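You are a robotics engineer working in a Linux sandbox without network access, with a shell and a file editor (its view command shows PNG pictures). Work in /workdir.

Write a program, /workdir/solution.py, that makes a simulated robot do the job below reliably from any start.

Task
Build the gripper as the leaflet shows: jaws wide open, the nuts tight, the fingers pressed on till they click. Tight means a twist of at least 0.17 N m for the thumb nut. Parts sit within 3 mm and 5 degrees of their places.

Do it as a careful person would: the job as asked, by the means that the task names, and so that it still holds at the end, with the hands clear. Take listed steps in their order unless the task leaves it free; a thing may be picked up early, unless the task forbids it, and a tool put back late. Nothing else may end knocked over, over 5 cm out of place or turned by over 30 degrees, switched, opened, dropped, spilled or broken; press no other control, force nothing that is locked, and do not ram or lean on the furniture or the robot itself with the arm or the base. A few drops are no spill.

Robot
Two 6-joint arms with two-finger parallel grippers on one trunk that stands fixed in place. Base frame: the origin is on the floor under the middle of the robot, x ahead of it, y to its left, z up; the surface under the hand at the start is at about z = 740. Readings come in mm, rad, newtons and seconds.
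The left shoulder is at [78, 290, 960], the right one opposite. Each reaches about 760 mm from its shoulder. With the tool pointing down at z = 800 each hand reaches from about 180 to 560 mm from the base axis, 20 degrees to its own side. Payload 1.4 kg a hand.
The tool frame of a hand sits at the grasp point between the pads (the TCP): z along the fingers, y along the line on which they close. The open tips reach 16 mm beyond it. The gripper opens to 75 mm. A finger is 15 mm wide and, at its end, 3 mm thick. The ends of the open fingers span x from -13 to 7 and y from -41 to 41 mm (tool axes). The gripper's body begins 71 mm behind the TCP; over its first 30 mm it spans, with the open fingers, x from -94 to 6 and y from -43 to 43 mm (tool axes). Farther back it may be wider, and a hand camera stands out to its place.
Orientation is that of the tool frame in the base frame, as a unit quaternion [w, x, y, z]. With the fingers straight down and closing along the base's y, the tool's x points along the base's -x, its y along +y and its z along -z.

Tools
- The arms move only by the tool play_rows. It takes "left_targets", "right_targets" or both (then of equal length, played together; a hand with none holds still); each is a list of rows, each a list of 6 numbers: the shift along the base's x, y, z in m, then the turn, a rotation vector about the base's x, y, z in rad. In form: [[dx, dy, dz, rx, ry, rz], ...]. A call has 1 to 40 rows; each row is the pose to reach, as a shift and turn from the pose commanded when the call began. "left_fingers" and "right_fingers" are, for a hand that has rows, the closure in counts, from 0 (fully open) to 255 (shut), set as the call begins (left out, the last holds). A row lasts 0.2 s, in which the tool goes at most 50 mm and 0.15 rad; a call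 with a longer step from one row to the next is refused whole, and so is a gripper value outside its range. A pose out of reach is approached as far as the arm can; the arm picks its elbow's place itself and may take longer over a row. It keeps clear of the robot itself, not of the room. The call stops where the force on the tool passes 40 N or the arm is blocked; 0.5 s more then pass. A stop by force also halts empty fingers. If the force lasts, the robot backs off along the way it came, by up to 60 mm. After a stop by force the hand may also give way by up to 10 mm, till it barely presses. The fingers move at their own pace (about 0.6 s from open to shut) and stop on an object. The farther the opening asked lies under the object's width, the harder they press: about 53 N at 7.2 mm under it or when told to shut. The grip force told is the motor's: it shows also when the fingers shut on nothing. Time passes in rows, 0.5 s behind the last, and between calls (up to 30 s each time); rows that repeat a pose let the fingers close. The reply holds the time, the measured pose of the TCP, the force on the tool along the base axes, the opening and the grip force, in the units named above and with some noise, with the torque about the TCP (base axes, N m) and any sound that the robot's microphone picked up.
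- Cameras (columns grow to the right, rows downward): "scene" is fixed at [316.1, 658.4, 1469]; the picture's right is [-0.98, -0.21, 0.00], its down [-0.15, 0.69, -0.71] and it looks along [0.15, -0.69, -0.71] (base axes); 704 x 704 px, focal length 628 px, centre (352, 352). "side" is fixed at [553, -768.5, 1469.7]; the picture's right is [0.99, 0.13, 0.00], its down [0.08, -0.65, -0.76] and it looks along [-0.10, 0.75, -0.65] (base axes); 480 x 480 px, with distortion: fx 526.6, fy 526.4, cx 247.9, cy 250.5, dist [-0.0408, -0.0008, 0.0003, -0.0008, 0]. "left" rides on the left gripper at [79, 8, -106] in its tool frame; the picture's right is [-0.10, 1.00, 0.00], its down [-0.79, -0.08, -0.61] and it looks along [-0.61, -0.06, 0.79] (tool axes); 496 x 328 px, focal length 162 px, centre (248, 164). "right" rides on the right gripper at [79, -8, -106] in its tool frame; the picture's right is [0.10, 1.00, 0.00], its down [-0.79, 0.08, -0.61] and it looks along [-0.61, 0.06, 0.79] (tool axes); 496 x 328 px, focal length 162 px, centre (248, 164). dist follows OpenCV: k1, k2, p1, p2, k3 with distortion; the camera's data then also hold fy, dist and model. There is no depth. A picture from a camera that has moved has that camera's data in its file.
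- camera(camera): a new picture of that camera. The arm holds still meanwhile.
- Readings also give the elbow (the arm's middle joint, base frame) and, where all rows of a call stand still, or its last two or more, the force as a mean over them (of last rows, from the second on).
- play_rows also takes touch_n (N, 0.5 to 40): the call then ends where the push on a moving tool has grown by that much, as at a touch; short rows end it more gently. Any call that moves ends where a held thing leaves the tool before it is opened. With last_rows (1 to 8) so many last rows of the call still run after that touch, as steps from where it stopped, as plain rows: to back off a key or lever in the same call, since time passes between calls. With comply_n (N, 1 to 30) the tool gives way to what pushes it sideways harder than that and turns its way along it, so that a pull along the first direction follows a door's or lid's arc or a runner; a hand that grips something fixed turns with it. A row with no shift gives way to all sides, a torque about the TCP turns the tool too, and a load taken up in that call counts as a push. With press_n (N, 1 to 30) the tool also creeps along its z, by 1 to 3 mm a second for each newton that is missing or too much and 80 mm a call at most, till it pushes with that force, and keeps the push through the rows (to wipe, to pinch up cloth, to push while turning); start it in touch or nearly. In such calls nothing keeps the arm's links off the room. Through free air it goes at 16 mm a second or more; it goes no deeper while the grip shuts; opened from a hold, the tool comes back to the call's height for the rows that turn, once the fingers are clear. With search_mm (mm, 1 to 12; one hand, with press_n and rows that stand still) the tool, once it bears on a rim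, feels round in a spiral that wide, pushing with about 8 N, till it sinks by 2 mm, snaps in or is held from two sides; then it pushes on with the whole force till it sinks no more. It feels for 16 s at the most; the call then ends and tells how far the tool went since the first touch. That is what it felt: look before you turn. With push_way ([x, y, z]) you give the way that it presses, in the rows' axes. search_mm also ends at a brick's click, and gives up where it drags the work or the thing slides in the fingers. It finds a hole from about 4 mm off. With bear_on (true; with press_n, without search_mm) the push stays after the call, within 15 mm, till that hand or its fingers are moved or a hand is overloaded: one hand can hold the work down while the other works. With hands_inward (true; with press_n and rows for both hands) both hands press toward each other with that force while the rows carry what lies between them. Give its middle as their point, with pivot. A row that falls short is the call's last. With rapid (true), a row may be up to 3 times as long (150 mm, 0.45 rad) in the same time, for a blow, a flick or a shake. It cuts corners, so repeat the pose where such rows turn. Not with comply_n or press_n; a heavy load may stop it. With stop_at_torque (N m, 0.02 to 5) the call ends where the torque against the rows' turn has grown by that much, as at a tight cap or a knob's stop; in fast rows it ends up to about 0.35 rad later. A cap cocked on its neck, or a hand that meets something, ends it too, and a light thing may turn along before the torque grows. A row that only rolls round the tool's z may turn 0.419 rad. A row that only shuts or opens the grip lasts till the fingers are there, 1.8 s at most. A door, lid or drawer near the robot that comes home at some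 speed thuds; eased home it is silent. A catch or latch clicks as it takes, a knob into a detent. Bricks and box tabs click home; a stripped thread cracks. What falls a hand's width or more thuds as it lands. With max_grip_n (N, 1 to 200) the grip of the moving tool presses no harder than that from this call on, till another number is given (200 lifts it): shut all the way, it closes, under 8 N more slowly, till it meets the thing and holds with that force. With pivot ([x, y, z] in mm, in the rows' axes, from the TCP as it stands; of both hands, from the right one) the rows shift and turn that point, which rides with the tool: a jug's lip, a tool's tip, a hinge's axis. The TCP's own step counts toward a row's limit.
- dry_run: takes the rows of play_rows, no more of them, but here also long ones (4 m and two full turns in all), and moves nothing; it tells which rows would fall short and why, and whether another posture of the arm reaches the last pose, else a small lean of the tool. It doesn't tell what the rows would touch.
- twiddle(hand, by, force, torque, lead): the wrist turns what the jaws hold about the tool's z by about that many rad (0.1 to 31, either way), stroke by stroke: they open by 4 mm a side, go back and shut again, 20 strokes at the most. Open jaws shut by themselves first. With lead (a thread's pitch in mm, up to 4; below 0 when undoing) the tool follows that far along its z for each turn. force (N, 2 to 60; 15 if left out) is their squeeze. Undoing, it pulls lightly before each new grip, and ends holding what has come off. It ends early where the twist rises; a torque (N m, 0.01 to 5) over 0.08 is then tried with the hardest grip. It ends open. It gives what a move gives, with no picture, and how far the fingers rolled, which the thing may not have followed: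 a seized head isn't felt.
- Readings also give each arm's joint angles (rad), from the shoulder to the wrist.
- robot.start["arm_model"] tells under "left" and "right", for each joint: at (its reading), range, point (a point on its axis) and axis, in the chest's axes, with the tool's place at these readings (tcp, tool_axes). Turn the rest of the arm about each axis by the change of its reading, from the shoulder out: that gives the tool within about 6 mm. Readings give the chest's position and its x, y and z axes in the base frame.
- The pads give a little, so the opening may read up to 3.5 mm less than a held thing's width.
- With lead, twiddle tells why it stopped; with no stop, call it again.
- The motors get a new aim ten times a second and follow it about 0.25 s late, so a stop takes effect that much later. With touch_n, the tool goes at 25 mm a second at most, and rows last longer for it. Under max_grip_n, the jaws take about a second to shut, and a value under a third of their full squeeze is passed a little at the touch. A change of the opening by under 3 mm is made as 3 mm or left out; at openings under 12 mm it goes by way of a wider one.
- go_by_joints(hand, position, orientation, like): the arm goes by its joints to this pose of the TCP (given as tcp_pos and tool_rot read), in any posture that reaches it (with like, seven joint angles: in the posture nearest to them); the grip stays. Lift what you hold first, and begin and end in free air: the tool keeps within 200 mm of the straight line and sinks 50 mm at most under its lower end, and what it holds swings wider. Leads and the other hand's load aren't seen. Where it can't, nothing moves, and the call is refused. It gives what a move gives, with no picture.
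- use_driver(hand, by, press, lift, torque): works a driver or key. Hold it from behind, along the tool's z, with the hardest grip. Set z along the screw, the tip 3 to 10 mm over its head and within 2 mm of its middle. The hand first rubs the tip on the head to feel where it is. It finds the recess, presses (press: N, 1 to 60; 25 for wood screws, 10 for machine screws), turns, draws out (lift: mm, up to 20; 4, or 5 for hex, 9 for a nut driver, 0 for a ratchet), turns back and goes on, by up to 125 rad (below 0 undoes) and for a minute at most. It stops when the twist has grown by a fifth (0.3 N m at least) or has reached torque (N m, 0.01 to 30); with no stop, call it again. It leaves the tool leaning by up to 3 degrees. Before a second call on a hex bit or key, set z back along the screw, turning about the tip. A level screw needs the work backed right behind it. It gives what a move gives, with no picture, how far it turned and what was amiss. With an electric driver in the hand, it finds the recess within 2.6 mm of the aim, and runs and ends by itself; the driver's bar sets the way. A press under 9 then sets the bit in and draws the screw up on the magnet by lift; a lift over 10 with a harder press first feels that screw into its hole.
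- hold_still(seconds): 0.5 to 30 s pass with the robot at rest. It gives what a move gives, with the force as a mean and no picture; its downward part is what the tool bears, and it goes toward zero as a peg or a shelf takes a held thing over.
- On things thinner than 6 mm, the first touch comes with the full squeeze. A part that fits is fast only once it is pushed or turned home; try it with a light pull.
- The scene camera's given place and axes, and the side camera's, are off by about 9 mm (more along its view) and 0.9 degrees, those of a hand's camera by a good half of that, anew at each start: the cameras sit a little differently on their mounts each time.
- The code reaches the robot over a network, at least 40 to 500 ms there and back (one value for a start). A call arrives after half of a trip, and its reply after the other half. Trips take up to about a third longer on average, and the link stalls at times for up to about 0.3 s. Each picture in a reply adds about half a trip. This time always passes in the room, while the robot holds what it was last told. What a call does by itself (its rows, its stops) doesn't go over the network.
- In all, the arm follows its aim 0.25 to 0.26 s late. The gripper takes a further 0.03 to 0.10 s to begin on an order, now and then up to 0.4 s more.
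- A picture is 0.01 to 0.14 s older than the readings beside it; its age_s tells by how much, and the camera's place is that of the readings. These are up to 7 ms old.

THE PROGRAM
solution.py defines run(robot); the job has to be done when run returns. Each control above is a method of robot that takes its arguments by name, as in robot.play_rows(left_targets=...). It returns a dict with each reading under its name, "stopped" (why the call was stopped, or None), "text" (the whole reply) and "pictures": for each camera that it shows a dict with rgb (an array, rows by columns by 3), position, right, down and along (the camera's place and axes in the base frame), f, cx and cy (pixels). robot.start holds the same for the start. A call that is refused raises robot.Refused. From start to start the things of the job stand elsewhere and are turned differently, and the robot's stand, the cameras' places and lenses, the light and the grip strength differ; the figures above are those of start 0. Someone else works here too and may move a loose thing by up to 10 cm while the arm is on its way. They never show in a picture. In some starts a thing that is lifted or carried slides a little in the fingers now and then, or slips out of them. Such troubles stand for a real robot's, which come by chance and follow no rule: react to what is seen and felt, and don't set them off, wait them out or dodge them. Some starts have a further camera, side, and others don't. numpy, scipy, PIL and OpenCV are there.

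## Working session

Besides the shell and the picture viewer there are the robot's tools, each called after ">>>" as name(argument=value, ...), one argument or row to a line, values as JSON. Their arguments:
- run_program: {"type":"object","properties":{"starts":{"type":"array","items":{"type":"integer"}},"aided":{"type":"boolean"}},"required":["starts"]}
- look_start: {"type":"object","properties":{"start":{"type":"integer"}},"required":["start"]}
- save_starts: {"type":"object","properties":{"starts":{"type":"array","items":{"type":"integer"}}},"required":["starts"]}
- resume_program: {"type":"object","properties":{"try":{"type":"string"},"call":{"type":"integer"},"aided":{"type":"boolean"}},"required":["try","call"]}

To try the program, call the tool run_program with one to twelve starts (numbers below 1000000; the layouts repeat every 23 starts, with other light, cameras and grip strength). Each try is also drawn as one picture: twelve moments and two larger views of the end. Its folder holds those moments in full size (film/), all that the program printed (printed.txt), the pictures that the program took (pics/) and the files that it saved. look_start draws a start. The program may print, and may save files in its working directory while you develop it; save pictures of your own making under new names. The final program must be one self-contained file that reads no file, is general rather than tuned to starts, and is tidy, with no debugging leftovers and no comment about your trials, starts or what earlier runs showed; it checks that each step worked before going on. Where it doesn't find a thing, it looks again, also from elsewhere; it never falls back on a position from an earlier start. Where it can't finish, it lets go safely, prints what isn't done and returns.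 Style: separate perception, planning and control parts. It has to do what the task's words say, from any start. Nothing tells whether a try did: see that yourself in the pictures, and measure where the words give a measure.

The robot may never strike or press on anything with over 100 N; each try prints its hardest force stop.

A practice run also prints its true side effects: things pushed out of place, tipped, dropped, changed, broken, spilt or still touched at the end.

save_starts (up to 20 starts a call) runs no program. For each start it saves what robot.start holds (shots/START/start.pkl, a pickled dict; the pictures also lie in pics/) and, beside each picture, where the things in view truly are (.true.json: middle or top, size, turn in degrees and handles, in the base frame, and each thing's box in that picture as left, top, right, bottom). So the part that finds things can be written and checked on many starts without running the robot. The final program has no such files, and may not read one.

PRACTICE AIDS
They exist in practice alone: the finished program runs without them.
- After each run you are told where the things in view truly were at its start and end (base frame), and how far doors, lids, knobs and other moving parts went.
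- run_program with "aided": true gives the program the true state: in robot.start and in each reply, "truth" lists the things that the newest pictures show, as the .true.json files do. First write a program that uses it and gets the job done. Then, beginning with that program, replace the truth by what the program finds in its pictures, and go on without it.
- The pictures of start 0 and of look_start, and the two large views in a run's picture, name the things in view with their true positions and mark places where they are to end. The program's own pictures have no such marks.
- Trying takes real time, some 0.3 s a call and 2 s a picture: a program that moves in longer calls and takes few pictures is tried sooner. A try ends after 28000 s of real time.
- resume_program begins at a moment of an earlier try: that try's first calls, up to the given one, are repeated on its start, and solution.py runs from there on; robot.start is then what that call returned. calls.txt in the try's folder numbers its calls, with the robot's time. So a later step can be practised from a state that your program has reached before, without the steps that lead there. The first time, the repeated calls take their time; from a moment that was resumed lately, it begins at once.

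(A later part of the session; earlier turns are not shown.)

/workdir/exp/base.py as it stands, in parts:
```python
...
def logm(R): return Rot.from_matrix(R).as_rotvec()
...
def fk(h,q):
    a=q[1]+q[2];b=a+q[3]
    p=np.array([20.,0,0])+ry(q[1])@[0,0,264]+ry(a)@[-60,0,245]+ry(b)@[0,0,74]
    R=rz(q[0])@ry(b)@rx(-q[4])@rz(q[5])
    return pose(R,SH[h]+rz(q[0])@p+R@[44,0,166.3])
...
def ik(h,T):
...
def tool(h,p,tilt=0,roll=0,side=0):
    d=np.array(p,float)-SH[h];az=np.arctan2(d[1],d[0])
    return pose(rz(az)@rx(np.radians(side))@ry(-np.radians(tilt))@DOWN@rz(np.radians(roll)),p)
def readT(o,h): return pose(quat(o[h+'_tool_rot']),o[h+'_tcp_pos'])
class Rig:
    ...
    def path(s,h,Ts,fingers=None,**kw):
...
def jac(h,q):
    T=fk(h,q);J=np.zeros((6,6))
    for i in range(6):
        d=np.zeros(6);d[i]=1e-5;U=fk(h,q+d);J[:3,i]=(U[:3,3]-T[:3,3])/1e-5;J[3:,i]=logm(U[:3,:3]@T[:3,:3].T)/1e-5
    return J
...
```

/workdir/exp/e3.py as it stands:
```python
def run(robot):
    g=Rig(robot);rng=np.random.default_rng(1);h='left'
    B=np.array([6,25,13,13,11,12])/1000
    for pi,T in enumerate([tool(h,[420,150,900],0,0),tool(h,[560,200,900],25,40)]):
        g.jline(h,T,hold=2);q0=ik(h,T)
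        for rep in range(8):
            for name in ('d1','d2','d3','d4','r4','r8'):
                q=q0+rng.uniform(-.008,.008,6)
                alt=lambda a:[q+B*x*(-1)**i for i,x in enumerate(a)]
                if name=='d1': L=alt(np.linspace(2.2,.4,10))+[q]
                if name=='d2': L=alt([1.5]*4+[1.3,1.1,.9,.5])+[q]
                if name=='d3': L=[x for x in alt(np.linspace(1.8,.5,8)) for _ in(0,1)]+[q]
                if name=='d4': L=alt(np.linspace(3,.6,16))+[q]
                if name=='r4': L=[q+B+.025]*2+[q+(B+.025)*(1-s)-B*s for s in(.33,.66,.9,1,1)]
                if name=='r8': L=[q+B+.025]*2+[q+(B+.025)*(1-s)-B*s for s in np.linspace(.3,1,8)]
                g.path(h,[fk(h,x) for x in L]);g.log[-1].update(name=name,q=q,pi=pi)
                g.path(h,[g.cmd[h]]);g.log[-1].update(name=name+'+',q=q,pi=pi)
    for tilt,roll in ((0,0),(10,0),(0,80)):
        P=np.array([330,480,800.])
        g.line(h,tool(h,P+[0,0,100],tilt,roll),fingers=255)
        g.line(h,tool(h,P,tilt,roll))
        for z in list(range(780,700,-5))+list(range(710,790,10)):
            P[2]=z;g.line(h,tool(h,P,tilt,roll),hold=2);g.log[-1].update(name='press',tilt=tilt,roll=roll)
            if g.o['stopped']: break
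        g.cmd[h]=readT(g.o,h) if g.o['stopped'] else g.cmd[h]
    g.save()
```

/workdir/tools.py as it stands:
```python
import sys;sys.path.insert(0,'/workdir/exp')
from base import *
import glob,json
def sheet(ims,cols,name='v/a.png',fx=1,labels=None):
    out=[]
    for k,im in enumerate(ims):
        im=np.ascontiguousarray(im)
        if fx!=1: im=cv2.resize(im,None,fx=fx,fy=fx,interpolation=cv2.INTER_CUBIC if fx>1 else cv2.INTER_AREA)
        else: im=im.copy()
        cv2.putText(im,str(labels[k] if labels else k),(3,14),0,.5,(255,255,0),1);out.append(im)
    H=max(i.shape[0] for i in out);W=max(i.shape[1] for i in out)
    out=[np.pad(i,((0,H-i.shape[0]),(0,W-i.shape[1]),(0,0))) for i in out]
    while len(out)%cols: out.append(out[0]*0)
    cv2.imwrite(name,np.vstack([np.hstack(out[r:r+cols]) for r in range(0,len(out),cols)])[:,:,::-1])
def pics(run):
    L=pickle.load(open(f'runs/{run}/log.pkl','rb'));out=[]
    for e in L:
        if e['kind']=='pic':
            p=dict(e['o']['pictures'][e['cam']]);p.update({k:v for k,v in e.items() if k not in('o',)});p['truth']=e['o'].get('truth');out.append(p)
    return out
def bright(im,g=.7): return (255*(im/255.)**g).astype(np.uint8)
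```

>>> run_program(
  starts=[1,2,7],
)

```text
start 1: the program crashed; ended at 7 s after 2 calls; force stops 0; side effects: none; picture: runs/006_start1/film.png
truly, at the start (base frame, mm): gripper palm middle [328.0, 199.0, 760.0], turned -80.0 degrees; pinion middle [554.0, 101.0, 746.0], turned -174.0 degrees; toothed rack middle [657.0, 385.0, 757.0], turned 74.0 degrees; finger pad middle [510.0, 180.0, 753.0], turned 87.0 degrees; keeper strip middle [582.0, -226.0, 752.0], turned -98.0 degrees; toothed rack middle [608.0, 199.0, 757.0], turned -178.0 degrees; finger pad middle [443.0, 238.0, 753.0], turned -17.0 degrees; keeper strip middle [643.0, -235.0, 752.0], turned -98.0 degrees; guide wheel middle [404.0, -89.0, 746.0], turned 31.0 degrees; guide wheel middle [473.0, -107.0, 746.0], turned -99.0 degrees; guide wheel middle [478.0, -414.0, 746.0], turned 93.0 degrees; guide wheel middle [335.0, -276.0, 746.0], turned 154.0 degrees; gripper finger middle [378.0, -169.0, 750.0], turned 67.0 degrees; gripper finger middle [555.0, -106.0, 750.0], turned -6.0 degrees; thumb nut middle [571.0, 40.0, 747.0], turned 12.0 degrees; thumb nut middle [459.0, 58.0, 747.0], turned 167.0 degrees
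truly, at the end (base frame, mm): gripper palm middle [328.0, 199.0, 760.0], turned -80.0 degrees; pinion middle [554.0, 101.0, 746.0], turned -174.0 degrees; toothed rack middle [657.0, 385.0, 757.0], turned 74.0 degrees; finger pad middle [510.0, 180.0, 753.0], turned 87.0 degrees; keeper strip middle [582.0, -226.0, 752.0], turned -98.0 degrees; toothed rack middle [608.0, 199.0, 757.0], turned -178.0 degrees; finger pad middle [443.0, 238.0, 753.0], turned -17.0 degrees; keeper strip middle [643.0, -235.0, 752.0], turned -98.0 degrees; guide wheel middle [404.0, -89.0, 746.0], turned 31.0 degrees; guide wheel middle [473.0, -107.0, 746.0], turned -99.0 degrees; guide wheel middle [478.0, -414.0, 746.0], turned 93.0 degrees; guide wheel middle [335.0, -276.0, 746.0], turned 154.0 degrees; gripper finger middle [378.0, -169.0, 750.0], turned 67.0 degrees; gripper finger middle [555.0, -106.0, 750.0], turned -6.0 degrees; thumb nut middle [571.0, 40.0, 747.0], turned 12.0 degrees; thumb nut middle [459.0, 58.0, 747.0], turned 167.0 degrees
Traceback (most recent call last):
  File "solution.py", line 93, in run
    g.path(h,[fk(h,x) for x in L]);g.log[-1].update(name=name,q=q,pi=pi)
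    ~~~~~~^^^^^^^^^^^^^^^^^^^^^^^^
  File "solution.py", line 52, in path
    s.o=s.r.play_rows(**a);s.cmd[h]=Ts[-1].copy();s.rec('rows',s.o,hand=h,kw=kw,fingers=fingers)
        ~~~~~~~~~~~~~^^^^^
Refused: row 2 steps farther than a row can; nothing moved

start 2: the program crashed; ended at 7 s after 2 calls; force stops 0; side effects: none; picture: runs/006_start2/film.png
truly, at the start (base frame, mm): gripper palm middle [531.0, 73.0, 760.0], turned -88.0 degrees; pinion middle [363.0, 137.0, 746.0], turned 63.0 degrees; toothed rack middle [637.0, 361.0, 757.0], turned -130.0 degrees; finger pad middle [434.0, 206.0, 753.0], turned 135.0 degrees; keeper strip middle [614.0, -184.0, 752.0], turned -100.0 degrees; toothed rack middle [298.0, 30.0, 757.0], turned -29.0 degrees; finger pad middle [655.0, 97.0, 753.0], turned 5.0 degrees; keeper strip middle [675.0, -195.0, 752.0], turned -100.0 degrees; guide wheel middle [534.0, -164.0, 746.0], turned 7.0 degrees; guide wheel middle [418.0, 127.0, 746.0], turned 12.0 degrees; guide wheel middle [284.0, -111.0, 746.0], turned -61.0 degrees; guide wheel middle [251.0, -315.0, 746.0], turned 74.0 degrees; gripper finger middle [476.0, 309.0, 750.0], turned 144.0 degrees; gripper finger middle [582.0, 243.0, 750.0], turned 86.0 degrees; thumb nut middle [492.0, 206.0, 747.0], turned 13.0 degrees; thumb nut middle [645.0, 43.0, 747.0], turned 14.0 degrees
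truly, at the end (base frame, mm): gripper palm middle [531.0, 73.0, 760.0], turned -88.0 degrees; pinion middle [363.0, 137.0, 746.0], turned 63.0 degrees; toothed rack middle [637.0, 361.0, 757.0], turned -130.0 degrees; finger pad middle [434.0, 206.0, 753.0], turned 135.0 degrees; keeper strip middle [614.0, -184.0, 752.0], turned -100.0 degrees; toothed rack middle [298.0, 30.0, 757.0], turned -29.0 degrees; finger pad middle [655.0, 97.0, 753.0], turned 5.0 degrees; keeper strip middle [675.0, -195.0, 752.0], turned -100.0 degrees; guide wheel middle [534.0, -164.0, 746.0], turned 7.0 degrees; guide wheel middle [418.0, 127.0, 746.0], turned 12.0 degrees; guide wheel middle [284.0, -111.0, 746.0], turned -61.0 degrees; guide wheel middle [251.0, -315.0, 746.0], turned 74.0 degrees; gripper finger middle [476.0, 309.0, 750.0], turned 144.0 degrees; gripper finger middle [582.0, 243.0, 750.0], turned 86.0 degrees; thumb nut middle [492.0, 206.0, 747.0], turned 13.0 degrees; thumb nut middle [645.0, 43.0, 747.0], turned 14.0 degrees
Traceback (most recent call last):
  File "solution.py", line 93, in run
    g.path(h,[fk(h,x) for x in L]);g.log[-1].update(name=name,q=q,pi=pi)
    ~~~~~~^^^^^^^^^^^^^^^^^^^^^^^^
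  File "solution.py", line 52, in path
    s.o=s.r.play_rows(**a);s.cmd[h]=Ts[-1].copy();s.rec('rows',s.o,hand=h,kw=kw,fingers=fingers)
        ~~~~~~~~~~~~~^^^^^
Refused: row 2 steps farther than a row can; nothing moved

start 7: the program crashed; ended at 6 s after 2 calls; force stops 0; side effects: none; picture: runs/006_start7/film.png
truly, at the start (base frame, mm): gripper palm middle [507.0, -119.0, 760.0], turned -89.0 degrees; pinion middle [597.0, -456.0, 746.0], turned 20.0 degrees; toothed rack middle [512.0, 141.0, 757.0], turned 100.0 degrees; finger pad middle [566.0, 55.0, 753.0], turned -15.0 degrees; keeper strip middle [516.0, -318.0, 752.0], turned -85.0 degrees; toothed rack middle [300.0, 176.0, 757.0], turned 162.0 degrees; finger pad middle [462.0, 196.0, 753.0], turned -74.0 degrees; keeper strip middle [578.0, -313.0, 752.0], turned -85.0 degrees; guide wheel middle [619.0, -79.0, 746.0], turned -78.0 degrees; guide wheel middle [540.0, -455.0, 746.0], turned -174.0 degrees; guide wheel middle [433.0, -424.0, 746.0], turned 59.0 degrees; guide wheel middle [443.0, -506.0, 746.0], turned -98.0 degrees; gripper finger middle [645.0, 258.0, 750.0], turned 132.0 degrees; gripper finger middle [624.0, -192.0, 750.0], turned -83.0 degrees; thumb nut middle [360.0, -48.0, 747.0], turned 25.0 degrees; thumb nut middle [350.0, -224.0, 747.0], turned -94.0 degrees
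truly, at the end (base frame, mm): gripper palm middle [507.0, -119.0, 760.0], turned -89.0 degrees; pinion middle [597.0, -456.0, 746.0], turned 20.0 degrees; toothed rack middle [512.0, 141.0, 757.0], turned 100.0 degrees; finger pad middle [566.0, 55.0, 753.0], turned -15.0 degrees; keeper strip middle [516.0, -318.0, 752.0], turned -85.0 degrees; toothed rack middle [300.0, 176.0, 757.0], turned 162.0 degrees; finger pad middle [462.0, 196.0, 753.0], turned -74.0 degrees; keeper strip middle [578.0, -313.0, 752.0], turned -85.0 degrees; guide wheel middle [619.0, -79.0, 746.0], turned -78.0 degrees; guide wheel middle [540.0, -455.0, 746.0], turned -174.0 degrees; guide wheel middle [433.0, -424.0, 746.0], turned 59.0 degrees; guide wheel middle [443.0, -506.0, 746.0], turned -98.0 degrees; gripper finger middle [645.0, 258.0, 750.0], turned 132.0 degrees; gripper finger middle [624.0, -192.0, 750.0], turned -83.0 degrees; thumb nut middle [360.0, -48.0, 747.0], turned 25.0 degrees; thumb nut middle [350.0, -224.0, 747.0], turned -94.0 degrees
Traceback (most recent call last):
  File "solution.py", line 93, in run
    g.path(h,[fk(h,x) for x in L]);g.log[-1].update(name=name,q=q,pi=pi)
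    ~~~~~~^^^^^^^^^^^^^^^^^^^^^^^^
  File "solution.py", line 52, in path
    s.o=s.r.play_rows(**a);s.cmd[h]=Ts[-1].copy();s.rec('rows',s.o,hand=h,kw=kw,fingers=fingers)
        ~~~~~~~~~~~~~^^^^^
Refused: row 2 steps farther than a row can; nothing moved
```

```bash
cd /workdir; sed -i 's/B=np.array(\[6,25,13,13,11,12\])/B=np.array([6,25,-13,-13,11,12])/; s/B+.025/B+.025*np.sign(B)/g' exp/e3.py; python3 - <<'E'
import sys;sys.path.insert(0,'exp')
from base import *
B=np.array([6,25,-13,-13,11,12])/1000;h='left'
for T in [tool(h,[420,150,900],0,0),tool(h,[560,200,900],25,40)]:
    q=ik(h,T)
    for a,b in ((3*B,-3*B),(B+.025*np.sign(B),-B-.016)): print(np.linalg.norm((fk(h,q+a)-fk(h,q+b))[:3,3]),np.linalg.norm(logm(fk(h,q+a)[:3,:3]@fk(h,q+b)[:3,:3].T)))
E
cat exp/base.py exp/e3.py > solution.py
```

```text
59.64293538372007 0.0753967300251483
46.256079651305164 0.06935766624851285
59.07800740722924 0.09029154734936488
50.496652467806044 0.09177976089186642
```

>>> run_program(
  starts=[1,7],
  aided=true,
)

```text
start 1: the program crashed; ended at 19 s after 8 calls; force stops 0; side effects: none; picture: runs/007_start1/film.png
truly, at the start (base frame, mm): gripper palm middle [328.0, 199.0, 760.0], turned -80.0 degrees; pinion middle [554.0, 101.0, 746.0], turned -174.0 degrees; toothed rack middle [657.0, 385.0, 757.0], turned 74.0 degrees; finger pad middle [510.0, 180.0, 753.0], turned 87.0 degrees; keeper strip middle [582.0, -226.0, 752.0], turned -98.0 degrees; toothed rack middle [608.0, 199.0, 757.0], turned -178.0 degrees; finger pad middle [443.0, 238.0, 753.0], turned -17.0 degrees; keeper strip middle [643.0, -235.0, 752.0], turned -98.0 degrees; guide wheel middle [404.0, -89.0, 746.0], turned 31.0 degrees; guide wheel middle [473.0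, -107.0, 746.0], turned -99.0 degrees; guide wheel middle [478.0, -414.0, 746.0], turned 93.0 degrees; guide wheel middle [335.0, -276.0, 746.0], turned 154.0 degrees; gripper finger middle [378.0, -169.0, 750.0], turned 67.0 degrees; gripper finger middle [555.0, -106.0, 750.0], turned -6.0 degrees; thumb nut middle [571.0, 40.0, 747.0], turned 12.0 degrees; thumb nut middle [459.0, 58.0, 747.0], turned 167.0 degrees
truly, at the end (base frame, mm): gripper palm middle [328.0, 199.0, 760.0], turned -80.0 degrees; pinion middle [554.0, 101.0, 746.0], turned -174.0 degrees; toothed rack middle [657.0, 385.0, 757.0], turned 74.0 degrees; finger pad middle [510.0, 180.0, 753.0], turned 87.0 degrees; keeper strip middle [582.0, -226.0, 752.0], turned -98.0 degrees; toothed rack middle [608.0, 199.0, 757.0], turned -178.0 degrees; finger pad middle [443.0, 238.0, 753.0], turned -17.0 degrees; keeper strip middle [643.0, -235.0, 752.0], turned -98.0 degrees; guide wheel middle [404.0, -89.0, 746.0], turned 31.0 degrees; guide wheel middle [473.0, -107.0, 746.0], turned -99.0 degrees; guide wheel middle [478.0, -414.0, 746.0], turned 93.0 degrees; guide wheel middle [335.0, -276.0, 746.0], turned 154.0 degrees; gripper finger middle [378.0, -169.0, 750.0], turned 67.0 degrees; gripper finger middle [555.0, -106.0, 750.0], turned -6.0 degrees; thumb nut middle [571.0, 40.0, 747.0], turned 12.0 degrees; thumb nut middle [459.0, 58.0, 747.0], turned 167.0 degrees
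Traceback (most recent call last):
  File "solution.py", line 93, in run
    g.path(h,[fk(h,x) for x in L]);g.log[-1].update(name=name,q=q,pi=pi)
    ~~~~~~^^^^^^^^^^^^^^^^^^^^^^^^
  File "solution.py", line 52, in path
    s.o=s.r.play_rows(**a);s.cmd[h]=Ts[-1].copy();s.rec('rows',s.o,hand=h,kw=kw,fingers=fingers)
        ~~~~~~~~~~~~~^^^^^
Refused: row 2 steps farther than a row can; nothing moved

start 7: the program crashed; ended at 20 s after 8 calls; force stops 0; side effects: none; picture: runs/007_start7/film.png
truly, at the start (base frame, mm): gripper palm middle [507.0, -119.0, 760.0], turned -89.0 degrees; pinion middle [597.0, -456.0, 746.0], turned 20.0 degrees; toothed rack middle [512.0, 141.0, 757.0], turned 100.0 degrees; finger pad middle [566.0, 55.0, 753.0], turned -15.0 degrees; keeper strip middle [516.0, -318.0, 752.0], turned -85.0 degrees; toothed rack middle [300.0, 176.0, 757.0], turned 162.0 degrees; finger pad middle [462.0, 196.0, 753.0], turned -74.0 degrees; keeper strip middle [578.0, -313.0, 752.0], turned -85.0 degrees; guide wheel middle [619.0, -79.0, 746.0], turned -78.0 degrees; guide wheel middle [540.0, -455.0, 746.0], turned -174.0 degrees; guide wheel middle [433.0, -424.0, 746.0], turned 59.0 degrees; guide wheel middle [443.0, -506.0, 746.0], turned -98.0 degrees; gripper finger middle [645.0, 258.0, 750.0], turned 132.0 degrees; gripper finger middle [624.0, -192.0, 750.0], turned -83.0 degrees; thumb nut middle [360.0, -48.0, 747.0], turned 25.0 degrees; thumb nut middle [350.0, -224.0, 747.0], turned -94.0 degrees
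truly, at the end (base frame, mm): gripper palm middle [507.0, -119.0, 760.0], turned -89.0 degrees; pinion middle [597.0, -456.0, 746.0], turned 20.0 degrees; toothed rack middle [512.0, 141.0, 757.0], turned 100.0 degrees; finger pad middle [566.0, 55.0, 753.0], turned -15.0 degrees; keeper strip middle [516.0, -318.0, 752.0], turned -85.0 degrees; toothed rack middle [300.0, 176.0, 757.0], turned 162.0 degrees; finger pad middle [462.0, 196.0, 753.0], turned -74.0 degrees; keeper strip middle [578.0, -313.0, 752.0], turned -85.0 degrees; guide wheel middle [619.0, -79.0, 746.0], turned -78.0 degrees; guide wheel middle [540.0, -455.0, 746.0], turned -174.0 degrees; guide wheel middle [433.0, -424.0, 746.0], turned 59.0 degrees; guide wheel middle [443.0, -506.0, 746.0], turned -98.0 degrees; gripper finger middle [645.0, 258.0, 750.0], turned 132.0 degrees; gripper finger middle [624.0, -192.0, 750.0], turned -83.0 degrees; thumb nut middle [360.0, -48.0, 747.0], turned 25.0 degrees; thumb nut middle [350.0, -224.0, 747.0], turned -94.0 degrees
Traceback (most recent call last):
  File "solution.py", line 93, in run
    g.path(h,[fk(h,x) for x in L]);g.log[-1].update(name=name,q=q,pi=pi)
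    ~~~~~~^^^^^^^^^^^^^^^^^^^^^^^^
  File "solution.py", line 52, in path
    s.o=s.r.play_rows(**a);s.cmd[h]=Ts[-1].copy();s.rec('rows',s.o,hand=h,kw=kw,fingers=fingers)
        ~~~~~~~~~~~~~^^^^^
Refused: row 2 steps farther than a row can; nothing moved
```

```bash
cd /workdir; python3 - <<'E'
s=open('exp/e3.py').read()
s=s.replace("g.path(h,[fk(h,x) for x in L]);","Ts=[fk(h,x) for x in L];big=np.linalg.norm(np.diff([T[:3,3] for T in [g.cmd[h]]+Ts],axis=0),axis=1).max()>48\n                g.path(h,Ts,**({'rapid':True} if big else {}));")
open('exp/e3.py','w').write(s)
E
cat exp/base.py exp/e3.py > solution.py; python3 -c "import ast;ast.parse(open('solution.py').read())"; grep -n big exp/e3.py
```

```text
16:                Ts=[fk(h,x) for x in L];big=np.linalg.norm(np.diff([T[:3,3] for T in [g.cmd[h]]+Ts],axis=0),axis=1).max()>48
17:                g.path(h,Ts,**({'rapid':True} if big else {}));g.log[-1].update(name=name,q=q,pi=pi)
```

>>> run_program(
  starts=[1,7],
  aided=true,
)

```text
start 1: the program ran to its end; ended at 509 s after 272 calls; force stops 0; side effects: none; picture: runs/008_start1/film.png
truly, at the start (base frame, mm): gripper palm middle [328.0, 199.0, 760.0], turned -80.0 degrees; pinion middle [554.0, 101.0, 746.0], turned -174.0 degrees; toothed rack middle [657.0, 385.0, 757.0], turned 74.0 degrees; finger pad middle [510.0, 180.0, 753.0], turned 87.0 degrees; keeper strip middle [582.0, -226.0, 752.0], turned -98.0 degrees; toothed rack middle [608.0, 199.0, 757.0], turned -178.0 degrees; finger pad middle [443.0, 238.0, 753.0], turned -17.0 degrees; keeper strip middle [643.0, -235.0, 752.0], turned -98.0 degrees; guide wheel middle [404.0, -89.0, 746.0], turned 31.0 degrees; guide wheel middle [473.0, -107.0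, 746.0], turned -99.0 degrees; guide wheel middle [478.0, -414.0, 746.0], turned 93.0 degrees; guide wheel middle [335.0, -276.0, 746.0], turned 154.0 degrees; gripper finger middle [378.0, -169.0, 750.0], turned 67.0 degrees; gripper finger middle [555.0, -106.0, 750.0], turned -6.0 degrees; thumb nut middle [571.0, 40.0, 747.0], turned 12.0 degrees; thumb nut middle [459.0, 58.0, 747.0], turned 167.0 degrees
truly, at the end (base frame, mm): gripper palm middle [328.0, 199.0, 760.0], turned -80.0 degrees; pinion middle [554.0, 101.0, 746.0], turned -174.0 degrees; toothed rack middle [657.0, 385.0, 757.0], turned 74.0 degrees; finger pad middle [510.0, 180.0, 753.0], turned 87.0 degrees; keeper strip middle [582.0, -226.0, 752.0], turned -98.0 degrees; toothed rack middle [608.0, 199.0, 757.0], turned -178.0 degrees; finger pad middle [443.0, 238.0, 753.0], turned -17.0 degrees; keeper strip middle [643.0, -235.0, 752.0], turned -98.0 degrees; guide wheel middle [404.0, -89.0, 746.0], turned 31.0 degrees; guide wheel middle [473.0, -107.0, 746.0], turned -99.0 degrees; guide wheel middle [478.0, -414.0, 746.0], turned 93.0 degrees; guide wheel middle [335.0, -276.0, 746.0], turned 154.0 degrees; gripper finger middle [378.0, -169.0, 750.0], turned 67.0 degrees; gripper finger middle [555.0, -106.0, 750.0], turned -6.0 degrees; thumb nut middle [571.0, 40.0, 747.0], turned 12.0 degrees; thumb nut middle [459.0, 58.0, 747.0], turned 167.0 degrees

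start 7: the program ran to its end; ended at 585 s after 272 calls; force stops 0; side effects: none; picture: runs/008_start7/film.png
truly, at the start (base frame, mm): gripper palm middle [507.0, -119.0, 760.0], turned -89.0 degrees; pinion middle [597.0, -456.0, 746.0], turned 20.0 degrees; toothed rack middle [512.0, 141.0, 757.0], turned 100.0 degrees; finger pad middle [566.0, 55.0, 753.0], turned -15.0 degrees; keeper strip middle [516.0, -318.0, 752.0], turned -85.0 degrees; toothed rack middle [300.0, 176.0, 757.0], turned 162.0 degrees; finger pad middle [462.0, 196.0, 753.0], turned -74.0 degrees; keeper strip middle [578.0, -313.0, 752.0], turned -85.0 degrees; guide wheel middle [619.0, -79.0, 746.0], turned -78.0 degrees; guide wheel middle [540.0, -455.0, 746.0], turned -174.0 degrees; guide wheel middle [433.0, -424.0, 746.0], turned 59.0 degrees; guide wheel middle [443.0, -506.0, 746.0], turned -98.0 degrees; gripper finger middle [645.0, 258.0, 750.0], turned 132.0 degrees; gripper finger middle [624.0, -192.0, 750.0], turned -83.0 degrees; thumb nut middle [360.0, -48.0, 747.0], turned 25.0 degrees; thumb nut middle [350.0, -224.0, 747.0], turned -94.0 degrees
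truly, at the end (base frame, mm): gripper palm middle [507.0, -119.0, 760.0], turned -89.0 degrees; pinion middle [597.0, -456.0, 746.0], turned 20.0 degrees; toothed rack middle [512.0, 141.0, 757.0], turned 100.0 degrees; finger pad middle [566.0, 55.0, 753.0], turned -15.0 degrees; keeper strip middle [516.0, -318.0, 752.0], turned -85.0 degrees; toothed rack middle [300.0, 176.0, 757.0], turned 162.0 degrees; finger pad middle [462.0, 196.0, 753.0], turned -74.0 degrees; keeper strip middle [578.0, -313.0, 752.0], turned -85.0 degrees; guide wheel middle [619.0, -79.0, 746.0], turned -78.0 degrees; guide wheel middle [540.0, -455.0, 746.0], turned -174.0 degrees; guide wheel middle [433.0, -424.0, 746.0], turned 59.0 degrees; guide wheel middle [443.0, -506.0, 746.0], turned -98.0 degrees; gripper finger middle [645.0, 258.0, 750.0], turned 132.0 degrees; gripper finger middle [624.0, -192.0, 750.0], turned -83.0 degrees; thumb nut middle [360.0, -48.0, 747.0], turned 25.0 degrees; thumb nut middle [350.0, -224.0, 747.0], turned -94.0 degrees
```

```bash
cd /workdir; cat > t13.py <<'E'
from dev import *
import base
np.set_printoptions(precision=1)
for r in('008_start1','008_start7'):
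    L=pickle.load(open(f'runs/{r}/log.pkl','rb'));h='left'
    for pi in(0,1):
        for n in('d1','d2','d3','d4','r4','r8'):
          for suf in ('','+'):
            E=[e for e in L if e.get('name')==n+suf and e.get('pi')==pi]
            d=np.array([base.ik(h,base.readT(e['o'],h))-e['q'] for e in E])*1000
            p=np.array([base.readT(e['o'],h)[:3,3]-base.fk(h,e['q'])[:3,3] for e in E])
            if suf: print(r[-1],pi,n,'mean',d.mean(0),'sd',d.std(0),'p sd',p.std(0),'late',np.abs(d-d0).mean(0))
            d0=d
E
python3 t13.py
```

```text
1 0 d1 mean [-0.1  4.3  2.5  2.4  1.2 -0.6] sd [1.7 4.7 4.7 2.2 3.8 3.2] p sd [1.  0.9 1.7] late [0.1 0.6 1.  0.9 0.1 0.1]
1 0 d2 mean [-1.1  6.3  0.6  1.5 -0.7  0.8] sd [1.8 5.6 3.4 2.3 2.8 2.8] p sd [0.5 1.1 1.5] late [0.2 0.2 0.2 0.1 0.2 0.2]
1 0 d3 mean [ 0.5  3.8  2.1  0.4 -0.3 -1. ] sd [1.5 3.6 5.3 2.6 0.6 1.8] p sd [0.7 0.5 0.7] late [0.2 0.2 0.3 0.1 0.2 0.3]
1 0 d4 mean [ 0.9  5.2  3.2  0.3 -0.  -0.4] sd [1.7 4.  5.6 1.6 1.3 2.6] p sd [1.2 0.9 1. ] late [0.3 0.5 0.7 0.7 0.2 0.3]
1 0 r4 mean [-1.5  0.1  4.7  4.9 -0.7 -2.2] sd [1.4 1.9 2.3 2.3 2.5 1.9] p sd [0.9 0.3 0.7] late [0.2 0.8 0.8 0.4 1.  0.8]
1 0 r8 mean [-0.9  2.   2.2  5.4 -0.1 -1.5] sd [0.9 2.1 2.8 2.8 2.  1.7] p sd [0.6 0.3 0.4] late [0.4 1.2 2.5 2.2 0.6 0.8]
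1 1 d1 mean [-1.4  7.2  3.8 -1.4 -0.8 -0.3] sd [1.6 2.8 3.  3.6 2.7 3.3] p sd [1.6 0.9 1.8] late [0.3 0.3 0.6 0.6 0.6 0.3]
1 1 d2 mean [-0.5  6.8  1.5  0.8  0.4  0.2] sd [1.7 3.1 4.1 1.6 2.9 3.3] p sd [1.3 1.1 2.6] late [0.  0.1 0.4 0.2 0.  0. ]
1 1 d3 mean [-0.7  5.3  2.3  1.4 -0.4 -0.9] sd [1.  4.9 5.5 2.8 0.9 2.3] p sd [0.8 0.5 1.8] late [0.3 0.3 0.7 0.7 0.4 0.3]
1 1 d4 mean [ 1.   8.1  1.1  2.9 -0.8  1. ] sd [1.  4.2 6.3 4.1 1.6 2.1] p sd [0.8 0.6 2.2] late [0.2 0.2 0.4 0.2 0.1 0.2]
1 1 r4 mean [-2.5  4.6  1.3  2.5 -1.  -1.8] sd [1.  2.2 2.7 4.4 2.4 1.7] p sd [0.7 0.8 1. ] late [0.2 0.8 1.4 1.2 0.3 0.9]
1 1 r8 mean [-2.4  5.2  0.6  2.9 -0.8 -3.1] sd [1.2 2.6 5.2 3.  1.4 0.7] p sd [1.1 0.4 0.4] late [0.6 1.2 1.7 3.7 2.5 1.2]
7 0 d1 mean [ 1.1  4.6  4.9 -2.1  2.3  0.1] sd [2.1 4.4 4.9 3.4 3.8 1.2] p sd [0.8 0.9 1.2] late [0.2 0.3 0.5 0.3 0.2 0.2]
7 0 d2 mean [-0.1  5.8  4.7 -1.9  0.   1.5] sd [2.8 4.  4.3 1.5 2.8 2.4] p sd [1.2 1.1 1.7] late [0.3 0.2 0.5 0.2 0.2 0.3]
7 0 d3 mean [ 1.   1.8  3.8 -0.6  0.4  1.4] sd [1.3 2.1 3.4 2.  1.6 1. ] p sd [0.7 0.6 0.7] late [0.2 0.6 1.  0.8 0.2 0.2]
7 0 d4 mean [ 2.2  4.1  7.  -2.7 -0.2  1.8] sd [2.  3.5 4.9 1.8 1.7 1.5] p sd [0.8 1.  0.8] late [0.1 0.5 0.9 0.6 0.  0.1]
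7 0 r4 mean [ 1.1 -0.1  5.1  1.1  1.3 -2.6] sd [0.7 2.4 3.5 2.8 1.5 1.2] p sd [0.6 0.2 0.4] late [0.4 0.6 0.9 0.9 0.3 0.9]
7 0 r8 mean [ 1.6  1.2  4.8  0.4  0.5 -1.8] sd [1.5 2.5 2.9 2.5 2.3 2.5] p sd [0.5 0.4 0.4] late [0.3 1.2 1.6 1.6 0.9 1.8]
7 1 d1 mean [-0.5  6.6  3.6 -1.1 -0.7  0. ] sd [2.8 3.2 4.2 5.  3.1 2. ] p sd [1.2 1.4 1.6] late [0.2 0.3 0.7 0.7 0.4 0.2]
7 1 d2 mean [ 0.2  6.   3.1 -0.6  0.7  0.9] sd [2.3 4.3 4.9 2.9 4.1 2.7] p sd [1.6 1.1 3. ] late [0.2 0.3 0.8 0.7 0.6 0.3]
7 1 d3 mean [ 0.6  4.   4.6 -2.8 -0.2 -0.1] sd [1.  2.2 5.5 2.8 1.3 1.7] p sd [0.8 0.5 0.9] late [0.1 0.7 1.4 1.3 0.1 0.2]
7 1 d4 mean [ 0.9  6.7  5.  -2.   1.1  0.3] sd [2.2 2.7 3.9 3.2 2.2 1.6] p sd [0.4 1.1 0.7] late [0.2 0.4 0.9 0.6 0.4 0.2]
7 1 r4 mean [-0.7  3.4  4.6 -1.   1.7 -1.4] sd [1.3 0.9 1.7 4.1 2.1 2.2] p sd [0.9 0.5 0.7] late [0.3 0.7 1.1 1.2 1.  0.8]
7 1 r8 mean [-0.4  4.   3.8 -0.2  1.3 -3.6] sd [1.5 2.2 3.4 2.9 2.6 1.5] p sd [1.1 0.6 0.7] late [0.5 1.4 2.8 2.5 2.1 1.4]
```

```bash
cd /workdir; cat > t14.py <<'E'
from dev import *
import base
np.set_printoptions(precision=1)
L=pickle.load(open(f'runs/008_start1/log.pkl','rb'));h='left'
X=[];Y=[]
for e in L:
    if e.get('name')=='press':
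        o=e['o'];T=base.readT(o,h);q=base.ik(h,T);qc=base.ik(h,e['cmd'][h]);J=base.jac(h,q)
        F=np.array(o.get('left_mean force',o['left_ft_force']));tau=J[:3].T@F/1000+J[3:].T@np.array(o['left_ft_torque'])
        X.append(qc-q);Y.append(tau)
        if e['tilt']==0 and e['roll']==0 or e['cmd'][h][2,3]<712: print(e['tilt'],e['roll'],e['cmd'][h][2,3].round(),T[:3,3],'err',(qc-q)*1000,'F',F,'tau',tau.round(2).tolist())
X=np.array(X);Y=np.array(Y)
for i in range(6): print(i,np.polyfit(X[:,i],Y[:,i],1).round(2).tolist(),np.corrcoef(X[:,i],Y[:,i])[0,1].round(2))
E
python3 t14.py
```

```text
0 0 780.0 [331.  482.9 785.6] err [-1.3 15.9  2.9 -6.3 -6.6 -7.2] F [0.1 0.  0.7] tau [-0.05, -0.19, -0.12, 0.04, 0.02, 0.03]
0 0 775.0 [332.1 483.4 781.9] err [-0.5 19.3  4.5 -6.9 -7.4 -6.4] F [-0.3 -0.1  1. ] tau [0.03, -0.26, -0.05, 0.11, 0.01, 0.02]
0 0 770.0 [333.1 483.8 777.5] err [-0.1 19.5  7.6 -8.3 -6.8 -6.1] F [-0.  -0.1  0.8] tau [-0.03, -0.21, -0.07, 0.08, 0.0, 0.02]
0 0 765.0 [332.5 483.6 772.3] err [-0.1 19.7  6.  -8.7 -7.4 -7.9] F [-0.4 -0.   0.8] tau [0.03, -0.15, 0.04, 0.15, 0.05, 0.04]
0 0 760.0 [333.5 483.9 767.2] err [ 0.5 18.4  8.2 -7.8 -6.8 -7.4] F [-0.4  0.1  1. ] tau [0.05, -0.23, -0.03, 0.11, 0.05, 0.06]
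0 0 755.0 [333.1 484.2 762.5] err [-0.8 20.   6.9 -8.1 -6.8 -8.7] F [-0.1  0.7  1.1] tau [0.18, -0.4, -0.29, -0.04, 0.11, 0.05]
0 0 750.0 [332.9 484.1 757.3] err [-0.9 20.5  5.  -6.7 -6.8 -8.7] F [0.  0.1 1.1] tau [0.02, -0.34, -0.18, 0.04, 0.03, 0.01]
0 0 745.0 [333.2 484.1 755.9] err [ -0.4  29.5   7.6 -18.3  -6.8  -8.3] F [-1.1 -0.   4.8] tau [0.14, -1.25, -0.27, 0.45, 0.11, 0.09]
0 0 740.0 [332.9 484.6 755.6] err [ -2.2  42.1   9.3 -32.6  -6.8  -8.2] F [-0.5 -0.1  8. ] tau [0.05, -2.31, -0.92, 0.48, 0.06, 0.03]
0 0 735.0 [333.2 484.5 755.4] err [ -1.3  54.7  11.6 -47.5  -6.8  -9.2] F [-1.3  0.1 11.3] tau [0.26, -3.27, -1.22, 0.7, 0.14, 0.04]
0 0 730.0 [333.4 484.1 755.2] err [ -0.1  68.3  12.1 -61.6  -6.8  -8. ] F [-1.8 -0.4 14.5] tau [0.2, -4.06, -1.33, 1.06, 0.11, 0.05]
0 0 725.0 [333.4 484.3 754.9] err [ -0.6  79.7  15.5 -78.4  -7.4  -6.5] F [-1.7 -0.5 17.7] tau [0.17, -5.05, -1.79, 1.21, 0.11, 0.04]
0 0 720.0 [333.2 484.8 754.5] err [  -2.    87.7   24.  -101.1   -7.2   -7.9] F [-2.2 -1.  21. ] tau [0.11, -5.91, -1.93, 1.56, 0.06, 0.04]
0 0 715.0 [333.2 484.9 754.2] err [  -2.4   97.8   29.5 -121.1   -6.5  -10.2] F [-2.  -0.3 24. ] tau [0.26, -6.96, -2.59, 1.55, 0.18, 0.07]
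0 0 710.0 [333.4 484.7 754. ] err [  -1.6  110.2   31.5 -137.5   -7.1   -7.5] F [-2.  -0.4 27.3] tau [0.23, -7.98, -3.04, 1.71, 0.15, 0.07]
0 0 705.0 [333.4 484.9 753.7] err [  -2.1  118.9   39.  -160.    -6.9   -7.9] F [-1.6 -0.6 30.4] tau [0.08, -8.89, -3.44, 1.94, 0.11, 0.07]
0 0 710.0 [333.6 484.6 753.9] err [  -1.1  104.7   40.  -146.8   -6.9   -7. ] F [-1.3 -0.1 28.7] tau [0.16, -8.54, -3.49, 1.68, 0.14, 0.08]
0 0 720.0 [333.7 484.5 754.5] err [  -0.8   77.1   41.2 -120.4   -6.9   -6.6] F [ 0.1  0.7 23.2] tau [0.15, -7.15, -3.36, 1.07, 0.12, 0.04]
0 0 730.0 [333.7 484.3 755. ] err [ -0.2  55.4  32.1 -83.2  -7.1  -6.1] F [ 0.8  1.2 17.1] tau [0.19, -5.45, -2.87, 0.55, 0.14, 0.04]
0 0 740.0 [333.7 484.1 755.7] err [  0.2  31.4  27.2 -52.5  -6.5  -7.6] F [ 1.7  1.5 11.7] tau [0.1, -3.99, -2.53, 0.04, 0.08, 0.02]
0 0 750.0 [333.8 484.  756.2] err [  1.1   7.8  20.7 -19.9  -7.8  -6.7] F [1.8 2.  6.4] tau [0.2, -2.46, -1.95, -0.3, 0.12, 0.05]
0 0 760.0 [333.  483.8 756.9] err [ -0.4 -11.1   6.9  16.7  -6.6  -6.3] F [2.3 1.9 0.2] tau [0.08, -0.64, -1.22, -0.7, 0.07, 0.04]
0 0 770.0 [328.6 480.4 763.2] err [  0.7 -20.9   0.6  11.9  -6.7  -5.1] F [ 1.3  1.2 -1.1] tau [0.08, -0.01, -0.55, -0.48, 0.03, 0.02]
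0 0 780.0 [326.5 478.7 773.2] err [  2.2 -17.1  -7.6  10.6  -8.5  -3.6] F [ 0.9  0.7 -1.2] tau [-0.02, 0.15, -0.28, -0.35, -0.01, 0.04]
10 0 710.0 [331.1 482.9 751.2] err [  -1.9  116.8   32.8 -159.    -6.    -4. ] F [-6.2 -3.8 33.3] tau [0.09, -8.56, -2.23, 2.06, 0.09, 0.04]
10 0 705.0 [331.1 483.1 750.9] err [  -2.1  131.    34.8 -177.1   -6.6   -4.3] F [-6.8 -4.  37.1] tau [0.15, -9.61, -2.57, 2.23, 0.1, 0.04]
10 0 710.0 [331.1 483.2 751.2] err [  -2.4  115.1   35.9 -162.3   -6.5   -4.5] F [-5.5 -3.7 35.1] tau [0.02, -9.3, -2.82, 1.88, -0.0, -0.01]
0 80 710.0 [331.6 481.9 751.4] err [  14.2  107.5   34.6 -156.9  -35.    14.5] F [-3.7 -6.4 31.9] tau [-1.17, -8.5, -2.36, 1.93, 0.52, -0.23]
0 80 705.0 [331.3 481.4 750.2] err [  15.2  119.7   34.  -171.4  -35.1   15.6] F [-3.3 -6.7 33.9] tau [-1.27, -9.07, -2.66, 1.97, 0.49, -0.26]
0 80 710.0 [332.5 481.9 752.2] err [  16.6  109.3   35.4 -156.7  -37.6   16.9] F [-3.1 -6.9 32.1] tau [-1.32, -8.62, -2.53, 1.86, 0.39, -0.3]
0 [-69.71, 0.02] -0.91
1 [-71.84, -0.17] -0.95
2 [-82.75, 0.15] -0.94
3 [-12.99, -0.15] -0.96
4 [-8.6, 0.03] -0.67
5 [-7.61, -0.01] -0.74
```

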